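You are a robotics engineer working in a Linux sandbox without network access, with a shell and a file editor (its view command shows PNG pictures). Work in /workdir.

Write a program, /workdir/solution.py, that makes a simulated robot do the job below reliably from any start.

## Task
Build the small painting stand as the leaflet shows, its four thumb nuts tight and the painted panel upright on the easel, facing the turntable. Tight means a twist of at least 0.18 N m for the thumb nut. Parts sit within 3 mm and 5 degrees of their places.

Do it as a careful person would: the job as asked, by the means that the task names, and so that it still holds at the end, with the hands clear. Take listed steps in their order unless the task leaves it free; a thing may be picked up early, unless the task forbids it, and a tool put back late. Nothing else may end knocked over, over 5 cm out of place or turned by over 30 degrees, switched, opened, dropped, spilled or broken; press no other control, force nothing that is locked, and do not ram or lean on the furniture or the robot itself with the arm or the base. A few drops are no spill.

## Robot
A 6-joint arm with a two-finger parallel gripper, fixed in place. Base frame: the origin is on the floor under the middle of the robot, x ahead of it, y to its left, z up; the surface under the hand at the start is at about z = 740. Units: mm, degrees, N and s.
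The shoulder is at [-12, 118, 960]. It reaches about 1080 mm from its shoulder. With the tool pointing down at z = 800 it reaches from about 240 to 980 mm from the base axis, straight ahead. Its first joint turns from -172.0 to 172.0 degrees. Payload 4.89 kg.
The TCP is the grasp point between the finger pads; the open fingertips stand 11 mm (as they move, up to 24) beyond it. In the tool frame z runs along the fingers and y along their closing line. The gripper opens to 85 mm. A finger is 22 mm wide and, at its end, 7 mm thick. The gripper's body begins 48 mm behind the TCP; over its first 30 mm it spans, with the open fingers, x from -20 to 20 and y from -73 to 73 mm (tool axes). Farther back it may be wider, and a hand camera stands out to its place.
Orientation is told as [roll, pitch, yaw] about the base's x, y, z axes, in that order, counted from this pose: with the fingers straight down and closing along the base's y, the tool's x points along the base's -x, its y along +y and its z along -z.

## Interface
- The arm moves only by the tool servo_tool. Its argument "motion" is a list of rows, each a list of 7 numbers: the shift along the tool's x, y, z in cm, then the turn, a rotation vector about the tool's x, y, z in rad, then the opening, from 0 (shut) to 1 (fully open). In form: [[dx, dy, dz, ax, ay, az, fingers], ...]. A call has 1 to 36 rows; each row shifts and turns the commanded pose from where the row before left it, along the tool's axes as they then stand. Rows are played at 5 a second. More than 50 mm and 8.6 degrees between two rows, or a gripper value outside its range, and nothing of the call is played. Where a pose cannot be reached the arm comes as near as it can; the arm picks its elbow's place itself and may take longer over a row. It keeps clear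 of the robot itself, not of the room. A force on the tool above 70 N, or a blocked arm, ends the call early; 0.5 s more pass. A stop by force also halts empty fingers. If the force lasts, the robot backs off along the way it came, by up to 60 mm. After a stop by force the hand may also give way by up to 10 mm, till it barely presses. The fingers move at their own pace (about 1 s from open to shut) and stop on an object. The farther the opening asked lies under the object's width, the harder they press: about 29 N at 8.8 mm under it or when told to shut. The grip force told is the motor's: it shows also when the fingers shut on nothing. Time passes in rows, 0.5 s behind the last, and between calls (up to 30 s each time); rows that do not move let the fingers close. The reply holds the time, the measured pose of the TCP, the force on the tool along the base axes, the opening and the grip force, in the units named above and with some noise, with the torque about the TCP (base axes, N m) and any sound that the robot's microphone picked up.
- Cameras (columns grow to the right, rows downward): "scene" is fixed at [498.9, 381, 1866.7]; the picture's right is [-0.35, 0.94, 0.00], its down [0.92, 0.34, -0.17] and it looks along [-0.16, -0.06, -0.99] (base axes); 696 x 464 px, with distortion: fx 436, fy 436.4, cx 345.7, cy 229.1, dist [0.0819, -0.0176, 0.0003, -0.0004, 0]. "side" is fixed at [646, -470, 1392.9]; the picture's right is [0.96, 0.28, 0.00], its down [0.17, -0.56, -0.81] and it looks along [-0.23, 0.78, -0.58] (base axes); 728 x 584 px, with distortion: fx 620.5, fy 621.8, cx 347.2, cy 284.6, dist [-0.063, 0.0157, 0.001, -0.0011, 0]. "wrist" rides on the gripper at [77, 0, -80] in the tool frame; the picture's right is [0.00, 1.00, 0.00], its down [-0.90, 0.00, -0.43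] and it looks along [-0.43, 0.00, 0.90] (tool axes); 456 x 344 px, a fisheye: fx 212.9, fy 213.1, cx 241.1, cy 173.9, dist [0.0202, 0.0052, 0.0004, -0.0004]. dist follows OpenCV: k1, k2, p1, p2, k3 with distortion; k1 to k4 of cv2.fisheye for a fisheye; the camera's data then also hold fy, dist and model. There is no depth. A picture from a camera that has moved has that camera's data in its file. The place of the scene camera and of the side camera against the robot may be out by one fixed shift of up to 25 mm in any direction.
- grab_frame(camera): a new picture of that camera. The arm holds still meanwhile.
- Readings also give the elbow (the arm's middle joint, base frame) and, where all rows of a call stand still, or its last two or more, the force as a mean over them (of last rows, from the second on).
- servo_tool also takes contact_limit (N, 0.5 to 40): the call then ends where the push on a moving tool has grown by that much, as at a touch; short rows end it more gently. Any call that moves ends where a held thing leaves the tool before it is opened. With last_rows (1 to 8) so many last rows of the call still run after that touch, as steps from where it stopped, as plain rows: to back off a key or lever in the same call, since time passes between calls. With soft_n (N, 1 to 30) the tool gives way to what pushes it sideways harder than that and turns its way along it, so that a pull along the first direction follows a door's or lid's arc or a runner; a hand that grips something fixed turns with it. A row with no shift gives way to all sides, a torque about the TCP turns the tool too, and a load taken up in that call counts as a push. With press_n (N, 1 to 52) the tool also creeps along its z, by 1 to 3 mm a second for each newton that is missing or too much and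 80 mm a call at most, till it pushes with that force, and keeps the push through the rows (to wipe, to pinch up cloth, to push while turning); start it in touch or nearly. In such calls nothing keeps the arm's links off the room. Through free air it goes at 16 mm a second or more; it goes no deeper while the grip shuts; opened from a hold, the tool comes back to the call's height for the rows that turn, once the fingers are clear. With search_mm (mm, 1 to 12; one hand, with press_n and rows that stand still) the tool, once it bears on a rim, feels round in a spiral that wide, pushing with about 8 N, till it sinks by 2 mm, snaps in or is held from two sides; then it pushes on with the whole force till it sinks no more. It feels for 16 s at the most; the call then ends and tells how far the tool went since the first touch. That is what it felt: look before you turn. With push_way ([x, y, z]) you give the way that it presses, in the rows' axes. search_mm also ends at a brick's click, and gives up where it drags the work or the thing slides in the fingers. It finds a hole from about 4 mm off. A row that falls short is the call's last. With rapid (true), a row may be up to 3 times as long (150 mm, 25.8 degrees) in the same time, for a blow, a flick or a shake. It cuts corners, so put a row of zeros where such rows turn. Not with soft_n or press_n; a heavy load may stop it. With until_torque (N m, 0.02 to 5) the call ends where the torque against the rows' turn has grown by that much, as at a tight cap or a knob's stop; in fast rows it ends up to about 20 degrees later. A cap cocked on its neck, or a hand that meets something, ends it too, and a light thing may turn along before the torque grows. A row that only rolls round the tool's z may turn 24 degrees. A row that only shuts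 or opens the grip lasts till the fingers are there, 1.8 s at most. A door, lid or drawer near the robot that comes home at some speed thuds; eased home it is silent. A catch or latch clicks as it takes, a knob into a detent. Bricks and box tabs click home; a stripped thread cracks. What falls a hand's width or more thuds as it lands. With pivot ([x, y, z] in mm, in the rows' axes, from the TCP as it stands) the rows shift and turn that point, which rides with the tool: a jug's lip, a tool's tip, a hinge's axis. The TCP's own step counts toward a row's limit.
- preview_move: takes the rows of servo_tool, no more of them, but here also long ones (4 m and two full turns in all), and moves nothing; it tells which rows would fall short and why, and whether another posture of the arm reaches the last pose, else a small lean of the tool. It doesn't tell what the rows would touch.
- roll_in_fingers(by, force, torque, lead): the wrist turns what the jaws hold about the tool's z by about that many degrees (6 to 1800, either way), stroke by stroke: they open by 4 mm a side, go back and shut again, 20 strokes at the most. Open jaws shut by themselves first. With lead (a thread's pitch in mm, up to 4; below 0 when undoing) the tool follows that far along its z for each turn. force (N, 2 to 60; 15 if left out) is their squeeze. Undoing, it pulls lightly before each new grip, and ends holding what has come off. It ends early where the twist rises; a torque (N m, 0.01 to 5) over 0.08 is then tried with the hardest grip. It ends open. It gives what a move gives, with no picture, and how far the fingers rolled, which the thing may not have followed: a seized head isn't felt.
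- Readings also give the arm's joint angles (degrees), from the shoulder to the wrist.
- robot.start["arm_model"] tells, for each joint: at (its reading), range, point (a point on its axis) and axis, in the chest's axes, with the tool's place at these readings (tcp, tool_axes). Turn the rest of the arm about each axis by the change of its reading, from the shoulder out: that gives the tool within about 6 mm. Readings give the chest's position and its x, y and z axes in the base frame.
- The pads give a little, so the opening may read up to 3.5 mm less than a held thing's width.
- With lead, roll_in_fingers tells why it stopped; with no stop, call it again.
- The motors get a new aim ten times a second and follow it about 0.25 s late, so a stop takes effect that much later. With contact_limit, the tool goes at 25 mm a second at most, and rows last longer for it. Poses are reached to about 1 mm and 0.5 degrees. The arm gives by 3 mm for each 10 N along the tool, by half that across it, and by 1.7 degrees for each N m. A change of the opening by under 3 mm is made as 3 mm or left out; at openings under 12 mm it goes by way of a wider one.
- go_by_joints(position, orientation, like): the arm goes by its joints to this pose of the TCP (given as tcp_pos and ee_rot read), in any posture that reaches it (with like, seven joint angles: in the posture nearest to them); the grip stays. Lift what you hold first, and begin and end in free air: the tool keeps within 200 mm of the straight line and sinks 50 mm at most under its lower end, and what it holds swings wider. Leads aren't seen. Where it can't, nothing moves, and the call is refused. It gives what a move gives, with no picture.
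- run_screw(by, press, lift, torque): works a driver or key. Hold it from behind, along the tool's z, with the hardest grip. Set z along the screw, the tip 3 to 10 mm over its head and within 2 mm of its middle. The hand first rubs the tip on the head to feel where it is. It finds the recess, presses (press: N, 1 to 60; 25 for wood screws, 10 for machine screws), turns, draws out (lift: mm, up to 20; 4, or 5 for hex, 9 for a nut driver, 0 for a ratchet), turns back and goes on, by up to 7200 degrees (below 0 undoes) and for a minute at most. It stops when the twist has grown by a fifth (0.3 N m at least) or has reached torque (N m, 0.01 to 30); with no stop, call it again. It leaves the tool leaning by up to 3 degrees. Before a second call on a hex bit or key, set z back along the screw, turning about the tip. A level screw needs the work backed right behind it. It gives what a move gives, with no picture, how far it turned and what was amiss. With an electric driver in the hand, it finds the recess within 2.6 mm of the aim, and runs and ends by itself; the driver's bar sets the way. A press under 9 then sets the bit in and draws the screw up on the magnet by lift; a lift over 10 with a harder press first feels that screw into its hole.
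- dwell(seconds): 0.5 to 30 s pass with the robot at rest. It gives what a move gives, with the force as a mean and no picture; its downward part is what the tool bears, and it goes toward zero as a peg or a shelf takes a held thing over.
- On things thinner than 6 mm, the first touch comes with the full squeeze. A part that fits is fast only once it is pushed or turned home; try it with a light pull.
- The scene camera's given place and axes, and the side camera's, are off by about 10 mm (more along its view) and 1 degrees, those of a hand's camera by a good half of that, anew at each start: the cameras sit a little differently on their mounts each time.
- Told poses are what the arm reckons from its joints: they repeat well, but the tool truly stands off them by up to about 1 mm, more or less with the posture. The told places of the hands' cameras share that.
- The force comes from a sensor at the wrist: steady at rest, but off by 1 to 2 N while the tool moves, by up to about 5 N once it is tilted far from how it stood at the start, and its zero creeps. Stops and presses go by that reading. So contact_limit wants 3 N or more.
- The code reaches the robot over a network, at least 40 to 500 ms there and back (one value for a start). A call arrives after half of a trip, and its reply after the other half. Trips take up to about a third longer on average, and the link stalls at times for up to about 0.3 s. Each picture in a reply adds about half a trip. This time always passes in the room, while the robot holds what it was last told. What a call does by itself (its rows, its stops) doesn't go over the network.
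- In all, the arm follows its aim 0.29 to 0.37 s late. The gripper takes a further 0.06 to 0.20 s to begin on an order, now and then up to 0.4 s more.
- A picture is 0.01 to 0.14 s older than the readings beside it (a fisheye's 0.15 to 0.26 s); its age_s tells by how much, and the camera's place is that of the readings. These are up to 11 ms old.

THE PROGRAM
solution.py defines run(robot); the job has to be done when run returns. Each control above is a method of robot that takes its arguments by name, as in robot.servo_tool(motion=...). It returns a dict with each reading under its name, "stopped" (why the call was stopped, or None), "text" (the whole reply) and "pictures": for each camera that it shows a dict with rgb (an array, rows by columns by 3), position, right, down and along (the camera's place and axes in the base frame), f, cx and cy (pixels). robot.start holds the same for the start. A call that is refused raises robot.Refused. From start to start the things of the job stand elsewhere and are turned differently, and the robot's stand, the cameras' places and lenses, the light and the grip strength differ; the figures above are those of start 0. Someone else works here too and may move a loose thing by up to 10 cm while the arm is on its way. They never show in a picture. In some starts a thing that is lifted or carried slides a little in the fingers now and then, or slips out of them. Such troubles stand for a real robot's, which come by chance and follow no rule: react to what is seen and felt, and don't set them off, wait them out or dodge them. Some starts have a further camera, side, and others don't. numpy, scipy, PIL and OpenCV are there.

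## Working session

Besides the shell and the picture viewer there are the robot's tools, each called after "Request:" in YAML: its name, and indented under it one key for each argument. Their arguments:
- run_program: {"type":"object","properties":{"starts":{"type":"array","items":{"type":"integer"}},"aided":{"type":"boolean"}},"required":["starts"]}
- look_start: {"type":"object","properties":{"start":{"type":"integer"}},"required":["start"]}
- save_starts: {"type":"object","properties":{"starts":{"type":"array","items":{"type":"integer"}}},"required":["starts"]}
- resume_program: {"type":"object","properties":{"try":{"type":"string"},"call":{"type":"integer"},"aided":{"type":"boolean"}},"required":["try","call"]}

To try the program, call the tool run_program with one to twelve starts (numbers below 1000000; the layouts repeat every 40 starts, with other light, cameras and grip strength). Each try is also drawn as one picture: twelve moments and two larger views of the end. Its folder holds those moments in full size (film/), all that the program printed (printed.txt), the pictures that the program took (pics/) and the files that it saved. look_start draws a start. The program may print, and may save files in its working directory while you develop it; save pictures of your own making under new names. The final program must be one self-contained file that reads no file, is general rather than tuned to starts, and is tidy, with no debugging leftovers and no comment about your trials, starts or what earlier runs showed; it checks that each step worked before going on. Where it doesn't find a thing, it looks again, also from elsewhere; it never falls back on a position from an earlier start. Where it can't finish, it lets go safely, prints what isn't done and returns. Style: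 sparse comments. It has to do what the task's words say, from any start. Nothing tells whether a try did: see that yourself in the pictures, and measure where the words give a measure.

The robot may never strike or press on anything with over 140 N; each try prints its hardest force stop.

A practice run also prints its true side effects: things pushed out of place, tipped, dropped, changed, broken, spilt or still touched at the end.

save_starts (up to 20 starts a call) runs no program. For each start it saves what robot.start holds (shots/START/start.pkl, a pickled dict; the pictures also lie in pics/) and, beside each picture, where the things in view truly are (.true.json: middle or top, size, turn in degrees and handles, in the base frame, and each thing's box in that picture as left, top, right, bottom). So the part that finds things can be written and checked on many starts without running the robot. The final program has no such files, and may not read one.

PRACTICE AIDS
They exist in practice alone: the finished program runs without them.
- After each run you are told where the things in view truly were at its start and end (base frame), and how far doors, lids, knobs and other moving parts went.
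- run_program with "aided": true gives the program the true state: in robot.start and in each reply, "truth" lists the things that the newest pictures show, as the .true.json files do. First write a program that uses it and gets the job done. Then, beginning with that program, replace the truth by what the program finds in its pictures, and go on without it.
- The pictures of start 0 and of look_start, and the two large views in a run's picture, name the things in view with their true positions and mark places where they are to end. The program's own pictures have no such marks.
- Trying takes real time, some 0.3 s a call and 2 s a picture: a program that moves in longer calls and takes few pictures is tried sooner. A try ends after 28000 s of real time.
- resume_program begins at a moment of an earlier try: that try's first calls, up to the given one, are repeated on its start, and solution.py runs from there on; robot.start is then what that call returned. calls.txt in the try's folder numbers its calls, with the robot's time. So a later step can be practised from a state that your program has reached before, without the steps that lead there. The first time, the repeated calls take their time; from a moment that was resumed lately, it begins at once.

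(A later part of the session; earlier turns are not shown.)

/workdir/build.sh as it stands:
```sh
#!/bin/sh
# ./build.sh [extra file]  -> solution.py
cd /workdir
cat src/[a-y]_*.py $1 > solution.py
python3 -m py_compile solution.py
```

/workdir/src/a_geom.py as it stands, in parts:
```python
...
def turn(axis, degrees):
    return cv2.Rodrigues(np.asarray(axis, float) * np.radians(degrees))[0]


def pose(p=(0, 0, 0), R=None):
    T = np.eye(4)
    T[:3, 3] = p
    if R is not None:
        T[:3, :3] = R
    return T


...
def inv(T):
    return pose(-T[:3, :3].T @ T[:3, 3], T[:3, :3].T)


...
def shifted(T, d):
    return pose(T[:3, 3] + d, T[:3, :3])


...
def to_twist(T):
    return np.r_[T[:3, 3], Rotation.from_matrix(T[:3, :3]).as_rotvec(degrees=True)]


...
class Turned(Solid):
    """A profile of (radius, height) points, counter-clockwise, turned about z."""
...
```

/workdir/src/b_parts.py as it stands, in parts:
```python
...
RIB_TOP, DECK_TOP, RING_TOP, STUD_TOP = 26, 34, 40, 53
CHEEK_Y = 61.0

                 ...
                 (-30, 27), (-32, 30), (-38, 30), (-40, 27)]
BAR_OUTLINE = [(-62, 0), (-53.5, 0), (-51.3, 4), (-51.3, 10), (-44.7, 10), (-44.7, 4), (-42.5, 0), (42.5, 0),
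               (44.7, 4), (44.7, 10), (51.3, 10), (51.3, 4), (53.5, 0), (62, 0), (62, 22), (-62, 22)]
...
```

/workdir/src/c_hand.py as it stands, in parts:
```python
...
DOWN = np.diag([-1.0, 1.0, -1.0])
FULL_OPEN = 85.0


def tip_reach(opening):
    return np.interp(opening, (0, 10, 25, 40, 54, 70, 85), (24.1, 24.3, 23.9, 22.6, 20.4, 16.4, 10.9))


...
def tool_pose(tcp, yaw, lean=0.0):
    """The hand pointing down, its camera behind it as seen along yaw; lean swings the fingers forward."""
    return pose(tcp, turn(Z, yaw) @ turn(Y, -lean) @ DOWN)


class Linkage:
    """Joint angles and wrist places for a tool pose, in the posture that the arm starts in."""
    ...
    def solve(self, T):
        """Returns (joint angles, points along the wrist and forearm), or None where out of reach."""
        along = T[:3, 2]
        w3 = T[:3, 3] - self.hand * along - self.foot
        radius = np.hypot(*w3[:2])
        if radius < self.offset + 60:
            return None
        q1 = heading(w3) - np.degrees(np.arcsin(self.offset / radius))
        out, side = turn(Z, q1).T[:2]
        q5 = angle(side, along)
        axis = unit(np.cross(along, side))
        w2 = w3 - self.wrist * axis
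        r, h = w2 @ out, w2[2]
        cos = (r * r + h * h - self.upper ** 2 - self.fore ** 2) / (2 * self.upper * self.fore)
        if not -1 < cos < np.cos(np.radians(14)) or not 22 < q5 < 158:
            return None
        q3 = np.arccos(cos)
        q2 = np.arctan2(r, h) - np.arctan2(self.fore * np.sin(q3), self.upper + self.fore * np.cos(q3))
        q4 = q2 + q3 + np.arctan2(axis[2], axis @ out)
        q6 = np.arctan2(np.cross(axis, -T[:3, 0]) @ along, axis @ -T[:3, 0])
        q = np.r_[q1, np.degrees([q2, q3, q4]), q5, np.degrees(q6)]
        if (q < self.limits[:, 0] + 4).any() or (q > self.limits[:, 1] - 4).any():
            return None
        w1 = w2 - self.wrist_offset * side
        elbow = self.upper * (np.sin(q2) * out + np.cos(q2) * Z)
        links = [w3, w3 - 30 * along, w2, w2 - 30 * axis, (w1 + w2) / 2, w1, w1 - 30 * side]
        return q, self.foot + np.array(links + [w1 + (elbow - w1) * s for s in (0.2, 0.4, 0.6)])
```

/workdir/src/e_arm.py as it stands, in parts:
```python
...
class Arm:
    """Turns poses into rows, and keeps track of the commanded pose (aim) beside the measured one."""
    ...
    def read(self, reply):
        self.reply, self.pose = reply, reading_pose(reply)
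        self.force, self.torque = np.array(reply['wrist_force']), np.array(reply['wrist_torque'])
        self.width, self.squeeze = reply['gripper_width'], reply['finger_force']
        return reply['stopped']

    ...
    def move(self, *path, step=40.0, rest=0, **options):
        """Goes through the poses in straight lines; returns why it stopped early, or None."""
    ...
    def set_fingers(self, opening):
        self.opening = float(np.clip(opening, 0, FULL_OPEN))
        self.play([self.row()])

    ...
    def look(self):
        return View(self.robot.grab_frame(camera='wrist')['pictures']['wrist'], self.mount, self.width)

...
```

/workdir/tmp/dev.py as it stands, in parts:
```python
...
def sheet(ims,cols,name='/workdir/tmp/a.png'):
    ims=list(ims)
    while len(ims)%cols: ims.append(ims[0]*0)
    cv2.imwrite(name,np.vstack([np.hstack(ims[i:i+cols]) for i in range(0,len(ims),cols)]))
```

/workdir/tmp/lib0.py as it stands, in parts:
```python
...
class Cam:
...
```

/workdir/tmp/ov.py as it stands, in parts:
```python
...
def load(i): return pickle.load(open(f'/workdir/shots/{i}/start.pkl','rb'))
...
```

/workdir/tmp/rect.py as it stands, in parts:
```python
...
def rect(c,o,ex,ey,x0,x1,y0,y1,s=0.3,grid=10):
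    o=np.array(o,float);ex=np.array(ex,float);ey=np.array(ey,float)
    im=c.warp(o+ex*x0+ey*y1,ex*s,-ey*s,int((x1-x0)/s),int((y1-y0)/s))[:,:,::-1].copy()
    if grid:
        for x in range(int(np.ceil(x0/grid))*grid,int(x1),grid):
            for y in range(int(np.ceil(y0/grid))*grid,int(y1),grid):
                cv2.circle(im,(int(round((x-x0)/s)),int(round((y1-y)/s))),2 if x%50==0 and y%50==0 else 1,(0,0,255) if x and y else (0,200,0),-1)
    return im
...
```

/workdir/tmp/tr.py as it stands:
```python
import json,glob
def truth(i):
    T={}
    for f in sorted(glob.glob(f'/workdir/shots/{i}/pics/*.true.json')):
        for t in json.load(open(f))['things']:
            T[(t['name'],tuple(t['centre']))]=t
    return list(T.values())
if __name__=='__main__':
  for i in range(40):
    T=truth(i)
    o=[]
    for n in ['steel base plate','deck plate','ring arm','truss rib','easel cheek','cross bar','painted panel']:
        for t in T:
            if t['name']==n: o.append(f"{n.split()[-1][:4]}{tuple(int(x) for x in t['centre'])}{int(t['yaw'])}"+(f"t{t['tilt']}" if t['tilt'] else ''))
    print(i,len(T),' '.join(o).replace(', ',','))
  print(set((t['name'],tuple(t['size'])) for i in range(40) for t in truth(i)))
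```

```bash
cd /workdir
python3 - <<'EOF'
p='/workdir/src/c_hand.py'
s=open(p).read()
s=s.replace("""            return None
        w1 = w2""","""            return None
        if q[2] > 156 or q[1] < np.interp(q1, *MAST):
            return None
        w1 = w2""")
s=s.replace("FULL_OPEN = 85.0\n","FULL_OPEN = 85.0\nMAST = (24, 31, 42, 75, 90, 105, 130), (-45, -18, -15, -13, -7, -2, 6)  # how far the upper arm may lean back\n")
open(p,'w').write(s)
EOF
cat > tmp/exp1.py <<'EOF'
import pickle
np.set_printoptions(suppress=True,precision=2,linewidth=170)
def run(robot):
    a=Arm(robot)
    def err(T): return np.r_[a.pose[:3,3]-T[:3,3],a.pose[:3,:3]@to_twist(inv(T)@a.pose)[3:]]
    def go(*p,**k):
        s=a.move(*p,**k)
        if s=='fell short': print(a.reply['text']); raise Trouble
        return s
    def over(T,z=1000,**k):
        return go(shifted(a.aim,Z*max(0,z-a.aim[2,3])),shifted(T,Z*max(0,z-T[2,3])),T,**k)
    def side(name):
        P=robot.grab_frame(camera='side')['pictures']['side']; pickle.dump({'pic':P,'T':a.pose},open(name+'.pkl','wb'))
    def wrist(name):
        P=robot.grab_frame(camera='wrist')['pictures']['wrist']; pickle.dump({'pic':P,'T':a.pose,'w':a.width},open(name+'.pkl','wb'))
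    print('steps')
    for T in (tool_pose((480,440,850),45),tool_pose((400,280,860),100)):
        over(T,z=900); print(' arrive',err(T))
        go(a.aim); print(' rest',err(T))
        for i in range(5):
            e=err(T); go(pose(a.aim[:3,3]-e[:3],turn(-e[3:],1)@a.aim[:3,:3])); print(' corr',err(T),a.aim[:3,3]-T[:3,3])
        for i in range(3):
            T=shifted(T,-Z*3); e=err(T); go(shifted(a.aim,-Z*3-e[:3]*(1,1,0))); print(' down',err(T),a.aim[:3,3]-T[:3,3])
        for d in (.4,.8,-.4):
            U=shifted(T,np.array([d,-d,0]))
            W=[pose(U[:3,3]+r*np.array([np.cos(k*2.1),np.sin(k*2.1),0]),turn(Z,r*.3*(-1)**k)@U[:3,:3]) for k,r in enumerate((3,2.5,2,1.5,1,.5))]
            go(*W,U); print(' dither',err(U))
    show=np.array([600,-300,1275.])
    def demo(name,xy,tipz,yaw,w,gap,spin,low):
        a.opening=w+gap
        T=tool_pose((*xy,tipz+tip_reach(w)),yaw)
        over(shifted(T,Z*35),z=900)
        go(T,step=5,contact_limit=6)
        a.set_fingers(0); print(name,'grip',a.width,a.squeeze,a.force)
        go(shifted(T,Z*35),step=10); wrist('h_'+name)
        S=pose(show+Z*low,turn(Z,16)@turn(X,-35)@turn(Z,spin)@DOWN)
        V=[tool_pose((300,500,1050),45),tool_pose((540,250,1100),30),tool_pose((560,-150,1200),16+spin)]
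        go(shifted(T,Z*120),*V,S); side('s_'+name)
        go(*V[::-1],shifted(T,Z*120),shifted(T,Z*10))
        go(shifted(T,-Z*2),step=3,contact_limit=4); print(name,'back',a.pose[2,3]-T[2,3])
        a.set_fingers(w+gap); go(shifted(a.aim,Z*60))
    demo('turntable',(112.5,464.4),752,45,54,16,0,-20)
    demo('dish',(254.6,810.6),749,45,52,16,0,-20)
    demo('cup',(162.8,612.4),784,45,50,16,0,0)
EOF
./build.sh tmp/exp1.py
```

```text
(no output)
```

Request:
run_program:
  starts: [0]

```text
start 0: the program ran to its end; ended at 165 s after 64 calls; force stops 0; side effects: none; picture: runs/012_start0/film.png
truly, at the start (base frame, mm): steel base plate middle [374.0, 311.0, 772.0], turned 123.0 degrees; truss rib middle [499.0, 173.0, 768.0], turned -36.0 degrees; truss rib middle [532.0, 150.0, 768.0], turned -36.0 degrees; deck plate middle [272.0, 532.0, 758.0], turned -46.0 degrees; ring arm middle [750.0, 117.0, 757.0], turned -45.0 degrees; easel cheek middle [568.0, 131.0, 812.0], turned -36.0 degrees; easel cheek middle [600.0, 108.0, 812.0], turned -36.0 degrees; cross bar middle [579.0, 497.0, 751.0], turned -28.0 degrees; cross bar middle [639.0, 264.0, 762.0], turned -36.0 degrees; small turntable middle [114.0, 464.0, 750.0], turned 26.0 degrees; rinse cup middle [163.0, 612.0, 778.0], turned 38.0 degrees; palette dish middle [255.0, 809.0, 749.0], turned 57.0 degrees; painted panel middle [665.0, 301.0, 834.0], turned -36.0 degrees; thumb nut middle [0.0, 492.0, 748.0], turned 96.0 degrees; thumb nut middle [148.0, 341.0, 748.0], turned -49.0 degrees; thumb nut middle [433.0, 520.0, 748.0], turned -143.0 degrees
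truly, at the end (base frame, mm): steel base plate middle [374.0, 311.0, 772.0], turned 123.0 degrees; truss rib middle [499.0, 173.0, 768.0], turned -36.0 degrees; truss rib middle [532.0, 150.0, 768.0], turned -36.0 degrees; deck plate middle [272.0, 532.0, 758.0], turned -46.0 degrees; ring arm middle [750.0, 117.0, 757.0], turned -45.0 degrees; easel cheek middle [568.0, 131.0, 812.0], turned -36.0 degrees; easel cheek middle [600.0, 108.0, 812.0], turned -36.0 degrees; cross bar middle [579.0, 497.0, 751.0], turned -28.0 degrees; cross bar middle [639.0, 264.0, 762.0], turned -36.0 degrees; small turntable middle [377.0, 456.0, 750.0], turned -89.0 degrees; rinse cup middle [163.0, 612.0, 778.0], turned 35.0 degrees; palette dish middle [257.0, 806.0, 749.0], turned 56.0 degrees; painted panel middle [665.0, 301.0, 834.0], turned -36.0 degrees; thumb nut middle [0.0, 492.0, 748.0], turned 96.0 degrees; thumb nut middle [148.0, 341.0, 748.0], turned -49.0 degrees; thumb nut middle [433.0, 520.0, 748.0], turned -143.0 degrees
steps
 arrive [ 0.2  -0.5  -0.1  -0.14  0.   -0.1 ]
 rest [ 0.1  -0.5   0.1  -0.07 -0.07 -0.1 ]
 corr [-0.2   0.7  -0.4  -0.07 -0.07 -0.1 ] [-0.1  0.5 -0.1]
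 corr [ 0.3  -0.2  -0.1  -0.07 -0.07  0.4 ] [ 0.1 -0.2  0.3]
 corr [ 0.3  -0.3  -0.1   0.35  0.07 -0.1 ] [-0.2 -0.   0.4]
 corr [-0.9   0.3  -0.1  -0.28  0.42 -0.1 ] [-0.5  0.3  0.5]
 corr [ 0.4  -0.6   0.2  -0.07 -0.07 -0.1 ] [0.4 0.  0.6]
 down [-0.2   0.9   0.1  -0.07 -0.07 -0.1 ] [0.  0.6 0.6]
 down [ 0.2  -0.2  -0.1  -0.07 -0.07 -0.1 ] [ 0.2 -0.3  0.6]
 down [ 0.2  -0.2   0.8  -0.07 -0.07 -0.1 ] [ 0.  -0.1  0.6]
 dither [-0.5   0.1  -0.3  -0.07 -0.07  0.2 ]
 dither [-0.7  -0.6  -0.1  -0.07 -0.07 -0.1 ]
 dither [-0.6   0.    0.   -0.14 -0.14  0.  ]
 arrive [ 0.4   0.1   0.2  -0.18 -0.13  0.1 ]
 rest [ 0.3   0.   -0.2  -0.08 -0.12  0.1 ]
 corr [ 0.3   0.   -0.2  -0.08 -0.12  0.1 ] [-0.3 -0.   0.2]
 corr [-0.6  -0.3   0.5   0.14  0.33  0.1 ] [-0.6 -0.   0.4]
 corr [ 0.6   0.3  -0.1  -0.16 -0.23 -0.3 ] [ 0.   0.3 -0.1]
 corr [-0.5  -0.2   0.    0.41 -0.03  0.2 ] [-0.6  0.   0. ]
 corr [ 0.1   0.   -0.3  -0.27  0.36 -0.2 ] [-0.1  0.2  0. ]
 down [ 0.3   0.   -0.2  -0.25  0.26 -0.2 ] [-0.2  0.2  0. ]
 down [-0.5  -0.3  -0.1  -0.27  0.36 -0.2 ] [-0.5  0.2  0. ]
 down [ 0.5   0.2  -0.1  -0.27  0.36 -0.2 ] [-0.   0.5  0. ]
 dither [-0.1  -0.4  -0.2  -0.08 -0.12  0.  ]
 dither [-0.3  -0.1  -0.1  -0.08 -0.12  0.2 ]
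 dither [-0.3   0.    0.1  -0.18 -0.13 -0.1 ]
turntable grip 53.1 28.3 [0.2 0.1 0.8]
turntable back -4.7999999999999545
dish grip 51.5 28.2 [-0.4  0.1  0.7]
dish back -3.914285714285711
cup grip 49.6 29.0 [ 0.9 -0.9  1.2]
cup back 0.3714285714285097
```

```bash
cd /workdir; cat runs/012_start0/printed.txt
```

```text
steps
 arrive [ 0.2  -0.5  -0.1  -0.14  0.   -0.1 ]
 rest [ 0.1  -0.5   0.1  -0.07 -0.07 -0.1 ]
 corr [-0.2   0.7  -0.4  -0.07 -0.07 -0.1 ] [-0.1  0.5 -0.1]
 corr [ 0.3  -0.2  -0.1  -0.07 -0.07  0.4 ] [ 0.1 -0.2  0.3]
 corr [ 0.3  -0.3  -0.1   0.35  0.07 -0.1 ] [-0.2 -0.   0.4]
 corr [-0.9   0.3  -0.1  -0.28  0.42 -0.1 ] [-0.5  0.3  0.5]
 corr [ 0.4  -0.6   0.2  -0.07 -0.07 -0.1 ] [0.4 0.  0.6]
 down [-0.2   0.9   0.1  -0.07 -0.07 -0.1 ] [0.  0.6 0.6]
 down [ 0.2  -0.2  -0.1  -0.07 -0.07 -0.1 ] [ 0.2 -0.3  0.6]
 down [ 0.2  -0.2   0.8  -0.07 -0.07 -0.1 ] [ 0.  -0.1  0.6]
 dither [-0.5   0.1  -0.3  -0.07 -0.07  0.2 ]
 dither [-0.7  -0.6  -0.1  -0.07 -0.07 -0.1 ]
 dither [-0.6   0.    0.   -0.14 -0.14  0.  ]
 arrive [ 0.4   0.1   0.2  -0.18 -0.13  0.1 ]
 rest [ 0.3   0.   -0.2  -0.08 -0.12  0.1 ]
 corr [ 0.3   0.   -0.2  -0.08 -0.12  0.1 ] [-0.3 -0.   0.2]
 corr [-0.6  -0.3   0.5   0.14  0.33  0.1 ] [-0.6 -0.   0.4]
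 corr [ 0.6   0.3  -0.1  -0.16 -0.23 -0.3 ] [ 0.   0.3 -0.1]
 corr [-0.5  -0.2   0.    0.41 -0.03  0.2 ] [-0.6  0.   0. ]
 corr [ 0.1   0.   -0.3  -0.27  0.36 -0.2 ] [-0.1  0.2  0. ]
 down [ 0.3   0.   -0.2  -0.25  0.26 -0.2 ] [-0.2  0.2  0. ]
 down [-0.5  -0.3  -0.1  -0.27  0.36 -0.2 ] [-0.5  0.2  0. ]
 down [ 0.5   0.2  -0.1  -0.27  0.36 -0.2 ] [-0.   0.5  0. ]
 dither [-0.1  -0.4  -0.2  -0.08 -0.12  0.  ]
 dither [-0.3  -0.1  -0.1  -0.08 -0.12  0.2 ]
 dither [-0.3   0.    0.1  -0.18 -0.13 -0.1 ]
turntable grip 53.1 28.3 [0.2 0.1 0.8]
turntable back -4.7999999999999545
dish grip 51.5 28.2 [-0.4  0.1  0.7]
dish back -3.914285714285711
cup grip 49.6 29.0 [ 0.9 -0.9  1.2]
cup back 0.3714285714285097
```

```bash
cd /workdir && cat > tmp/m2.py <<'EOF'
exec(open('/workdir/tmp/dev.py').read())
ims=[]
for r,n in (('012','turntable'),('012','dish'),('012','cup'),('007','nut'),('007','cheek'),('007','rib')):
    d=pickle.load(open(f'/workdir/runs/{r}_start0/s_{n}.pkl','rb')); im=d['pic']['rgb'][:,:,::-1]
    ims.append(im[100:500,130:630].copy())
sheet(ims,3)
EOF
python3 tmp/m2.py; cat tmp/lib0.py | head -60; cat tmp/rect.py
```

```text
import numpy as np, cv2, json, pickle
from scipy.spatial.transform import Rotation as Rot
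R0=np.diag([-1.,1,-1])
def eul2R(e): return Rot.from_euler('xyz',e,degrees=True).as_matrix()@R0
def R2eul(R): return Rot.from_matrix(R@R0.T).as_euler('xyz',degrees=True)
def Rz(a): return Rot.from_euler('z',a,degrees=True).as_matrix()
def Ry(a): return Rot.from_euler('y',a,degrees=True).as_matrix()
def Rx(a): return Rot.from_euler('x',a,degrees=True).as_matrix()
def down(yaw,pitch=0): return Rz(yaw)@Ry(pitch)@R0
class Arm:
    def __init__(s,robot):
        s.r=robot; s.upd(robot.start); s.g=min(1,robot.start['gripper_width']/85); s.n=0
    def upd(s,o):
        s.o=o; s.p=np.array(o['tcp_pos']); s.R=eul2R(o['ee_rot']); return o
    def rows(s,p,R,g=None,v=45,w=8,p0=None,R0_=None):
        p0=s.p if p0 is None else p0; Ra=s.R if R0_ is None else R0_
        g=s.g if g is None else g
        d=np.array(p)-p0; rv=Rot.from_matrix(Ra.T@R).as_rotvec()
        n=max(1,int(np.ceil(max(np.linalg.norm(d)/v,np.degrees(np.linalg.norm(rv))/w))))
        out=[]
        for i in range(n):
            Ri=Ra@Rot.from_rotvec(rv*i/n).as_matrix()
            out.append([*(Ri.T@d/n/10),*(rv/n),g])
        return [[float(x) for x in r] for r in out]
    def go(s,p,R=None,g=None,v=45,w=8,**k):
        R=s.R if R is None else R
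        rows=s.rows(p,R,g,v,w)
        if g is not None: s.g=g
        for i in range(0,len(rows),36):
            o=s.upd(s.r.servo_tool(motion=rows[i:i+36],**k))
            if o['stopped']: print('stopped',o['stopped']); break
        return o
    def pic(s,cam='wrist',name=None):
        o=s.r.grab_frame(camera=cam)
        P=o['pictures'][cam]
        if name:
            pickle.dump({'pic':P,'o':{k:v for k,v in o.items() if k!='pictures'}},open(name+'.pkl','wb'))
        return P
CAMP=np.array([77,0,-80.]); CAMA=np.array([-.432,0,.902])
def campose(c,target,yaw=None):
    """tool pose with the camera at c looking at target"""
    d=np.array(target,float)-c; d/=np.linalg.norm(d)
    if yaw is None: yaw=np.degrees(np.arctan2(d[1],d[0]))
    el=np.degrees(np.arccos(-d[2]))
    R=down(yaw,-(el-25.6))
    return c-R@CAMP,R
class Cam:
    def __init__(s,P):
        s.img=P.get('rgb'); s.c=np.array(P['position'],float)
        M=np.array([P['right'],P['down'],P['along']],float)
        u,_,v=np.linalg.svd(M); s.M=u@v
        s.f=np.array([P['f'],P.get('fy',P['f'])]); s.pp=np.array([P['cx'],P['cy']])
        s.d=np.array(P.get('dist',[0]*5),float); s.fish=P.get('model')=='fisheye'
    def proj(s,X):
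        q=(np.asarray(X,float)-s.c)@s.M.T; d=s.d
        if s.fish:
            r=np.hypot(q[...,0],q[...,1])+1e-9; t=np.arctan2(r,q[...,2]); t2=t*t
            k=t*(1+t2*(d[0]+t2*(d[1]+t2*(d[2]+t2*d[3]))))/r
            return q[...,:2]*k[...,None]*s.f+s.pp
        x=q[...,0]/q[...,2]; y=q[...,1]/q[...,2]; r2=x*x+y*y
from lib0 import *
import glob
def L(n,run='005_start0'): return Cam(pickle.load(open(glob.glob(f'../runs/{run}/*{n:02d}.pkl')[0],'rb'))['pic'])
def rect(c,o,ex,ey,x0,x1,y0,y1,s=0.3,grid=10):
    o=np.array(o,float);ex=np.array(ex,float);ey=np.array(ey,float)
    im=c.warp(o+ex*x0+ey*y1,ex*s,-ey*s,int((x1-x0)/s),int((y1-y0)/s))[:,:,::-1].copy()
    if grid:
        for x in range(int(np.ceil(x0/grid))*grid,int(x1),grid):
            for y in range(int(np.ceil(y0/grid))*grid,int(y1),grid):
                cv2.circle(im,(int(round((x-x0)/s)),int(round((y1-y)/s))),2 if x%50==0 and y%50==0 else 1,(0,0,255) if x and y else (0,200,0),-1)
    return im
if __name__=='__main__':
    R=Rz(123); a=rect(L(0),[374,311,746],R[:,0],R[:,1],-110,110,-120,120,.35)
    R=Rz(-46); b=rect(L(10),[272,532,762],R[:,0],R[:,1],-110,110,-120,120,.35)
    R=Rz(-45); c=rect(L(25),[750,117,760],R[:,0],R[:,1],-60,60,-120,120,.35)
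    cv2.imwrite('a.png',np.hstack([a,b,c]))
```

View /workdir/tmp/a.png

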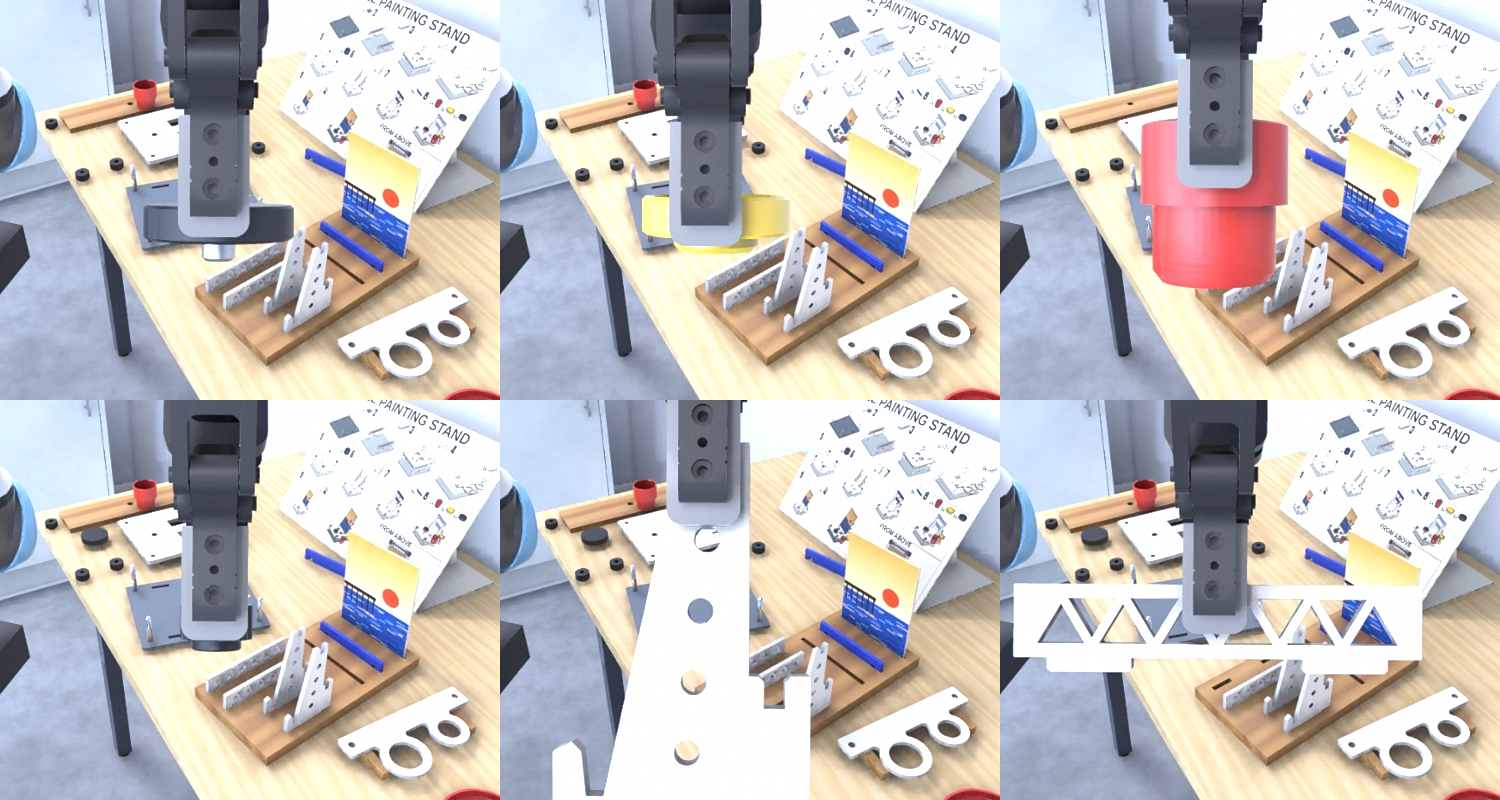

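```bash
cd /workdir && sed -n 27,42p runs/012_start0/calls.txt; cat > tmp/exp2.py <<'EOF'
import pickle
np.set_printoptions(suppress=True,precision=2,linewidth=170)
def run(robot):
    s0=pickle.load(open('/workdir/shots/0/start.pkl','rb'))
    keep=robot.start
    class R:
        start=s0
        def __getattr__(s,n): return getattr(robot,n)
    a=Arm(R()); a.read(keep); a.aim=a.pose; a.opening=0
    T=tool_pose((112.5,464.4,752+tip_reach(54)),45); spin=0
    V=[tool_pose((300,500,1050),45),tool_pose((540,250,1100),30),tool_pose((560,-150,1200),16+spin)]
    a.look()
    s=a.move(*V[::-1],shifted(T,Z*120),shifted(T,Z*10))
    print(s); print(a.reply['text'])
EOF
./build.sh tmp/exp2.py
```

```text
27 45.7 s servo_tool
28 48.3 s servo_tool
29 50.7 s servo_tool
30 52.5 s servo_tool
31 52.8 s grab_frame
32 61.0 s servo_tool
33 61.4 s grab_frame
34 67.5 s servo_tool
35 75.7 s servo_tool
36 83.9 s servo_tool
37 92.1 s servo_tool
38 93.3 s servo_tool
39 95.6 s servo_tool
40 97.0 s servo_tool
41 101.1 s servo_tool
42 103.7 s servo_tool
```

Request:
resume_program:
  try: "012_start0"
  call: 32

```text
start 0: the program ran to its end; ended at 68 s after 2 calls; force stops 0; side effects: none; picture: runs/013_start0/film.png
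truly, at the start (base frame, mm): steel base plate middle [374.0, 311.0, 772.0], turned 123.0 degrees; truss rib middle [499.0, 173.0, 768.0], turned -36.0 degrees; truss rib middle [532.0, 150.0, 768.0], turned -36.0 degrees; deck plate middle [272.0, 532.0, 758.0], turned -46.0 degrees; ring arm middle [750.0, 117.0, 757.0], turned -45.0 degrees; easel cheek middle [568.0, 131.0, 812.0], turned -36.0 degrees; easel cheek middle [600.0, 108.0, 812.0], turned -36.0 degrees; cross bar middle [579.0, 497.0, 751.0], turned -28.0 degrees; cross bar middle [639.0, 264.0, 762.0], turned -36.0 degrees; small turntable middle [114.0, 464.0, 750.0], turned 26.0 degrees; rinse cup middle [163.0, 612.0, 778.0], turned 38.0 degrees; palette dish middle [255.0, 809.0, 749.0], turned 57.0 degrees; painted panel middle [665.0, 301.0, 834.0], turned -36.0 degrees; thumb nut middle [0.0, 492.0, 748.0], turned 96.0 degrees; thumb nut middle [148.0, 341.0, 748.0], turned -49.0 degrees; thumb nut middle [433.0, 520.0, 748.0], turned -143.0 degrees
truly, at the end (base frame, mm): steel base plate middle [374.0, 311.0, 772.0], turned 123.0 degrees; truss rib middle [499.0, 173.0, 768.0], turned -36.0 degrees; truss rib middle [532.0, 150.0, 768.0], turned -36.0 degrees; deck plate middle [271.0, 533.0, 758.0], turned -46.0 degrees; ring arm middle [750.0, 117.0, 757.0], turned -45.0 degrees; easel cheek middle [568.0, 131.0, 812.0], turned -36.0 degrees; easel cheek middle [600.0, 108.0, 812.0], turned -36.0 degrees; cross bar middle [579.0, 497.0, 751.0], turned -28.0 degrees; cross bar middle [639.0, 264.0, 762.0], turned -36.0 degrees; small turntable middle [276.0, 379.0, 750.0], turned -177.0 degrees; rinse cup middle [163.0, 612.0, 778.0], turned 38.0 degrees; palette dish middle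 [255.0, 809.0, 749.0], turned 57.0 degrees; painted panel middle [665.0, 301.0, 834.0], turned -36.0 degrees; thumb nut middle [0.0, 492.0, 748.0], turned 96.0 degrees; thumb nut middle [148.0, 341.0, 748.0], turned -49.0 degrees; thumb nut middle [433.0, 520.0, 748.0], turned -143.0 degrees
stopped in row 26: the held thing left the tool; the commanded pose is now the measured one
time: 67.7
tcp_pos: [291.7, 499.1, 1040.1]
ee_rot: [-0.1, -0.3, 45.0]
wrist_force: [0.5, 0.3, 0.6]
wrist_torque: [-0.02, 0.07, 0.01]
gripper_width: 10.4
finger_force: 0.6
joint angles: [51.1, 7.2, 0.0, 97.5, 105.0, 90.1, 6.0]
elbow: [88.0, 46.2, 1382.1]
joints allow a turn about the tool's z of: [170.0, -180.0]
chest position: [0.0, 0.0, 960.1]
chest axes: [[1.0, 0.0001, 0.0], [-0.0001, 1.0, 0.0], [0.0, 0.0, 1.0]]
heard: thud
stopped in row 26: the held thing left the tool; the commanded pose is now the measured one
```

```bash
cd /workdir && cat > tmp/m3.py <<'EOF'
import sys; sys.path.insert(0,'/workdir/tmp')
import os; os.chdir('/workdir/tmp')
from rect import *
ims=[]
for r,n,y0,y1,x in (('012','turntable',-45,5,35),('012','dish',-45,5,35),('007','nut',-45,5,35)):
    d=pickle.load(open(f'/workdir/runs/{r}_start0/s_{n}.pkl','rb')); c=Cam(d['pic']); T=d['T']
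    ims.append(rect(c,T[:3,3],-T[:3,0],-T[:3,2],-x,x,y0,y1,0.14,5))
a=np.hstack(ims); ims=[]
for r,n,y0,y1,x in (('012','cup',-75,10,40),):
    d=pickle.load(open(f'/workdir/runs/{r}_start0/s_{n}.pkl','rb')); c=Cam(d['pic']); T=d['T']
    b=rect(c,T[:3,3],-T[:3,0],-T[:3,2],-x,x,y0,y1,0.14,5)
out=np.zeros((a.shape[0]+b.shape[0],a.shape[1],3),np.uint8); out[:a.shape[0]]=a; out[a.shape[0]:,:b.shape[1]]=b
cv2.imwrite('a.png',out)
EOF
python3 tmp/m3.py
```

```text
(no output)
```

View /workdir/tmp/a.png

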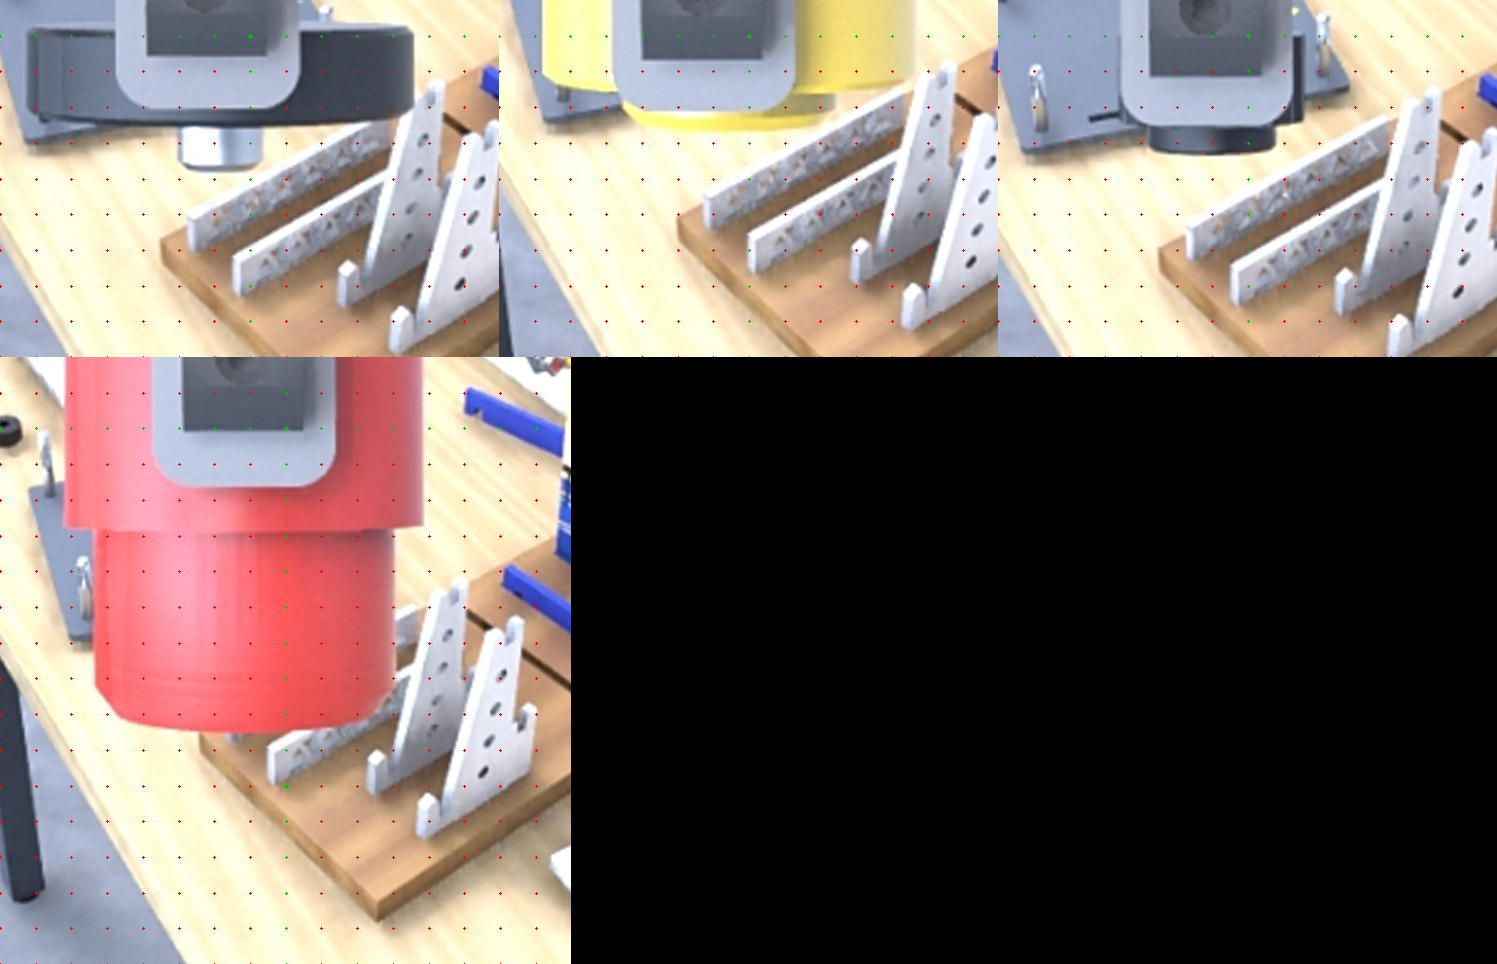

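```bash
cd /workdir && cat > tmp/m3.py <<'EOF'
import sys; sys.path.insert(0,'/workdir/tmp')
import os; os.chdir('/workdir/tmp')
from rect import *
d=pickle.load(open(f'/workdir/runs/007_start0/s_cheek.pkl','rb')); c=Cam(d['pic']); T=d['T']
n=T[:3,1]*np.sign((c.c-T[:3,3])@T[:3,1])
a=rect(c,T[:3,3]+3*n,-T[:3,0],-T[:3,2],-60,35,-135,0,0.15,5)
d=pickle.load(open(f'/workdir/runs/007_start0/s_rib.pkl','rb')); c=Cam(d['pic']); T=d['T']
b=rect(c,T[:3,3]+3*n,-T[:3,0],-T[:3,2],-80,0,-45,0,0.1,5)
b2=rect(c,T[:3,3]+3*n,-T[:3,0],-T[:3,2],0,80,-45,0,0.1,5)
b=np.vstack([b,b2])
h=min(a.shape[0],b.shape[0])
cv2.imwrite('a.png',np.hstack([a[:h],b[:h]]))
print(a.shape,b.shape)
EOF
python3 tmp/m3.py
```

```text
(900, 633, 3) (900, 800, 3)
```

View /workdir/tmp/a.png

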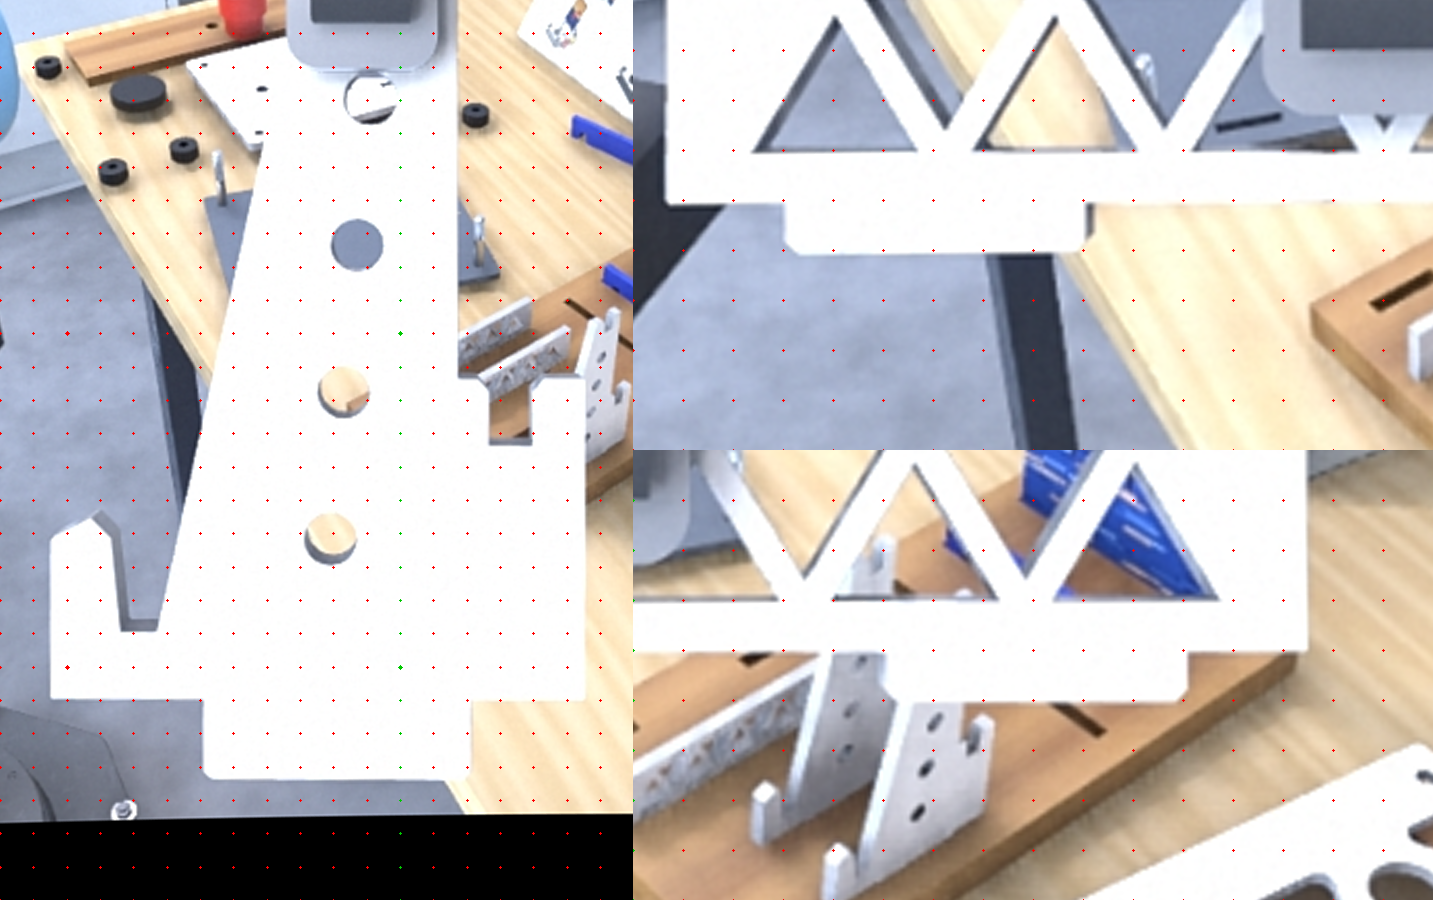

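```bash
cd /workdir && python3 - <<'EOF'
p='/workdir/src/b_parts.py'
s=open(p).read()
a=s.index('CHEEK_Y = 61.0'); b=s.index('BAR_OUTLINE')
s=s[:a]+'''CHEEK_Y, EASEL_LEAN = 62.0, 12.4

RIB_OUTLINE = [(-72, 0), (-60, 0), (-60, -3.5), (-58.5, -5), (-31.5, -5), (-30, -3.5), (-30, 0), (30, 0),
               (30, -3.5), (31.5, -5), (58.5, -5), (60, -3.5), (60, 0), (72, 0), (72, 26), (-72, 26)]
CHEEK_OUTLINE = [(-40, 0), (-17, 0), (-17, -11), (-16, -12), (22, -12), (23, -11), (23, 0), (40, 0), (40, 48),
                 (34, 48), (32.2, 46), (32.2, 38), (25.6, 38), (25.6, 46), (23.8, 48), (21, 48), (21, 120),
                 (15.6, 120), (13.8, 118), (13.8, 110), (7.2, 110), (7.2, 118), (5.4, 120), (0, 120), (-24.2, 10),
                 (-29.5, 10), (-30.7, 24), (-33.9, 27), (-40, 24)]
'''+s[b:]
a=s.index("    'nut':"); b=s.index("    'stud':")
s=s[:a]+'''    'nut': Turned([(4, 0), (9, 0), (9, 4), (12.9, 4), (12.9, 16), (4, 16)]),
    'cup': Turned([(0, 0), (18, 0), (21, 4), (21, 26), (25, 26), (25, 52), (23, 52), (23, 28), (19, 28), (19, 4),
                   (0, 4)]),
    'dish': Turned([(0, 0), (13, 0), (15, 2), (15, 6), (26, 6), (26, 19), (23.5, 19), (23.5, 9), (0, 9)]),
    'turntable': Turned([(0, 0), (4.8, 0), (6, 1.2), (6, 8), (27, 8), (27, 20), (0, 20)]),
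'''+s[b:]
open(p,'w').write(s)
EOF
cat > tmp/m4.py <<'EOF'
import sys; sys.path.insert(0,'/workdir/tmp')
from tr import *; import numpy as np,pickle
ext={}
for i in range(40):
    T=truth(i); s=pickle.load(open(f'/workdir/shots/{i}/start.pkl','rb'))
    b=[t for t in T if t['name']=='steel base plate']
    if not b: print(i,'nobase'); continue
    b=b[0]['centre']; az=np.degrees(np.arctan2(b[1],b[0]))
    T.append({'name':'hand','centre':s['tcp_pos']})
    for t in T:
        c=t['centre']; ext.setdefault(t['name'],[]).append((np.degrees(np.arctan2(c[1],c[0]))-az,np.hypot(c[0],c[1]),c[2],np.degrees(np.arctan2(c[1],c[0]))))
for k,v in ext.items():
    v=np.array(v); print(f'{k:18s}',len(v),v.min(0).round(),v.max(0).round())
EOF
python3 tmp/m4.py
```

```text
steel base plate   40 [  0. 486. 772.  -1.] [  0. 798. 772.  55.]
truss rib          80 [-32. 407. 768. -27.] [-15. 693. 768.  39.]
deck plate         40 [ 14. 520. 758.  21.] [ 27. 805. 758.  75.]
ring arm           40 [-43. 587. 757. -35.] [-28. 862. 757.  21.]
easel cheek        80 [-39. 446. 812. -34.] [-22. 737. 812.  30.]
cross bar          80 [-41. 365. 743. -23.] [  1. 940. 762.  52.]
small turntable    40 [  9. 437. 750.  19.] [ 43. 978. 754.  88.]
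rinse cup          40 [  3. 554. 764.  17.] [  45. 1043.  778.   88.]
palette dish       40 [  8. 466. 749.  14.] [ 46. 978. 762.  96.]
painted panel      40 [-25. 617. 834. -20.] [-15. 885. 834.  36.]
thumb nut          120 [  3. 343. 748.  17.] [ 55. 968. 760.  99.]
hand               40 [-37. 439. 995. -31.] [  45.  647. 1093.   92.]
```

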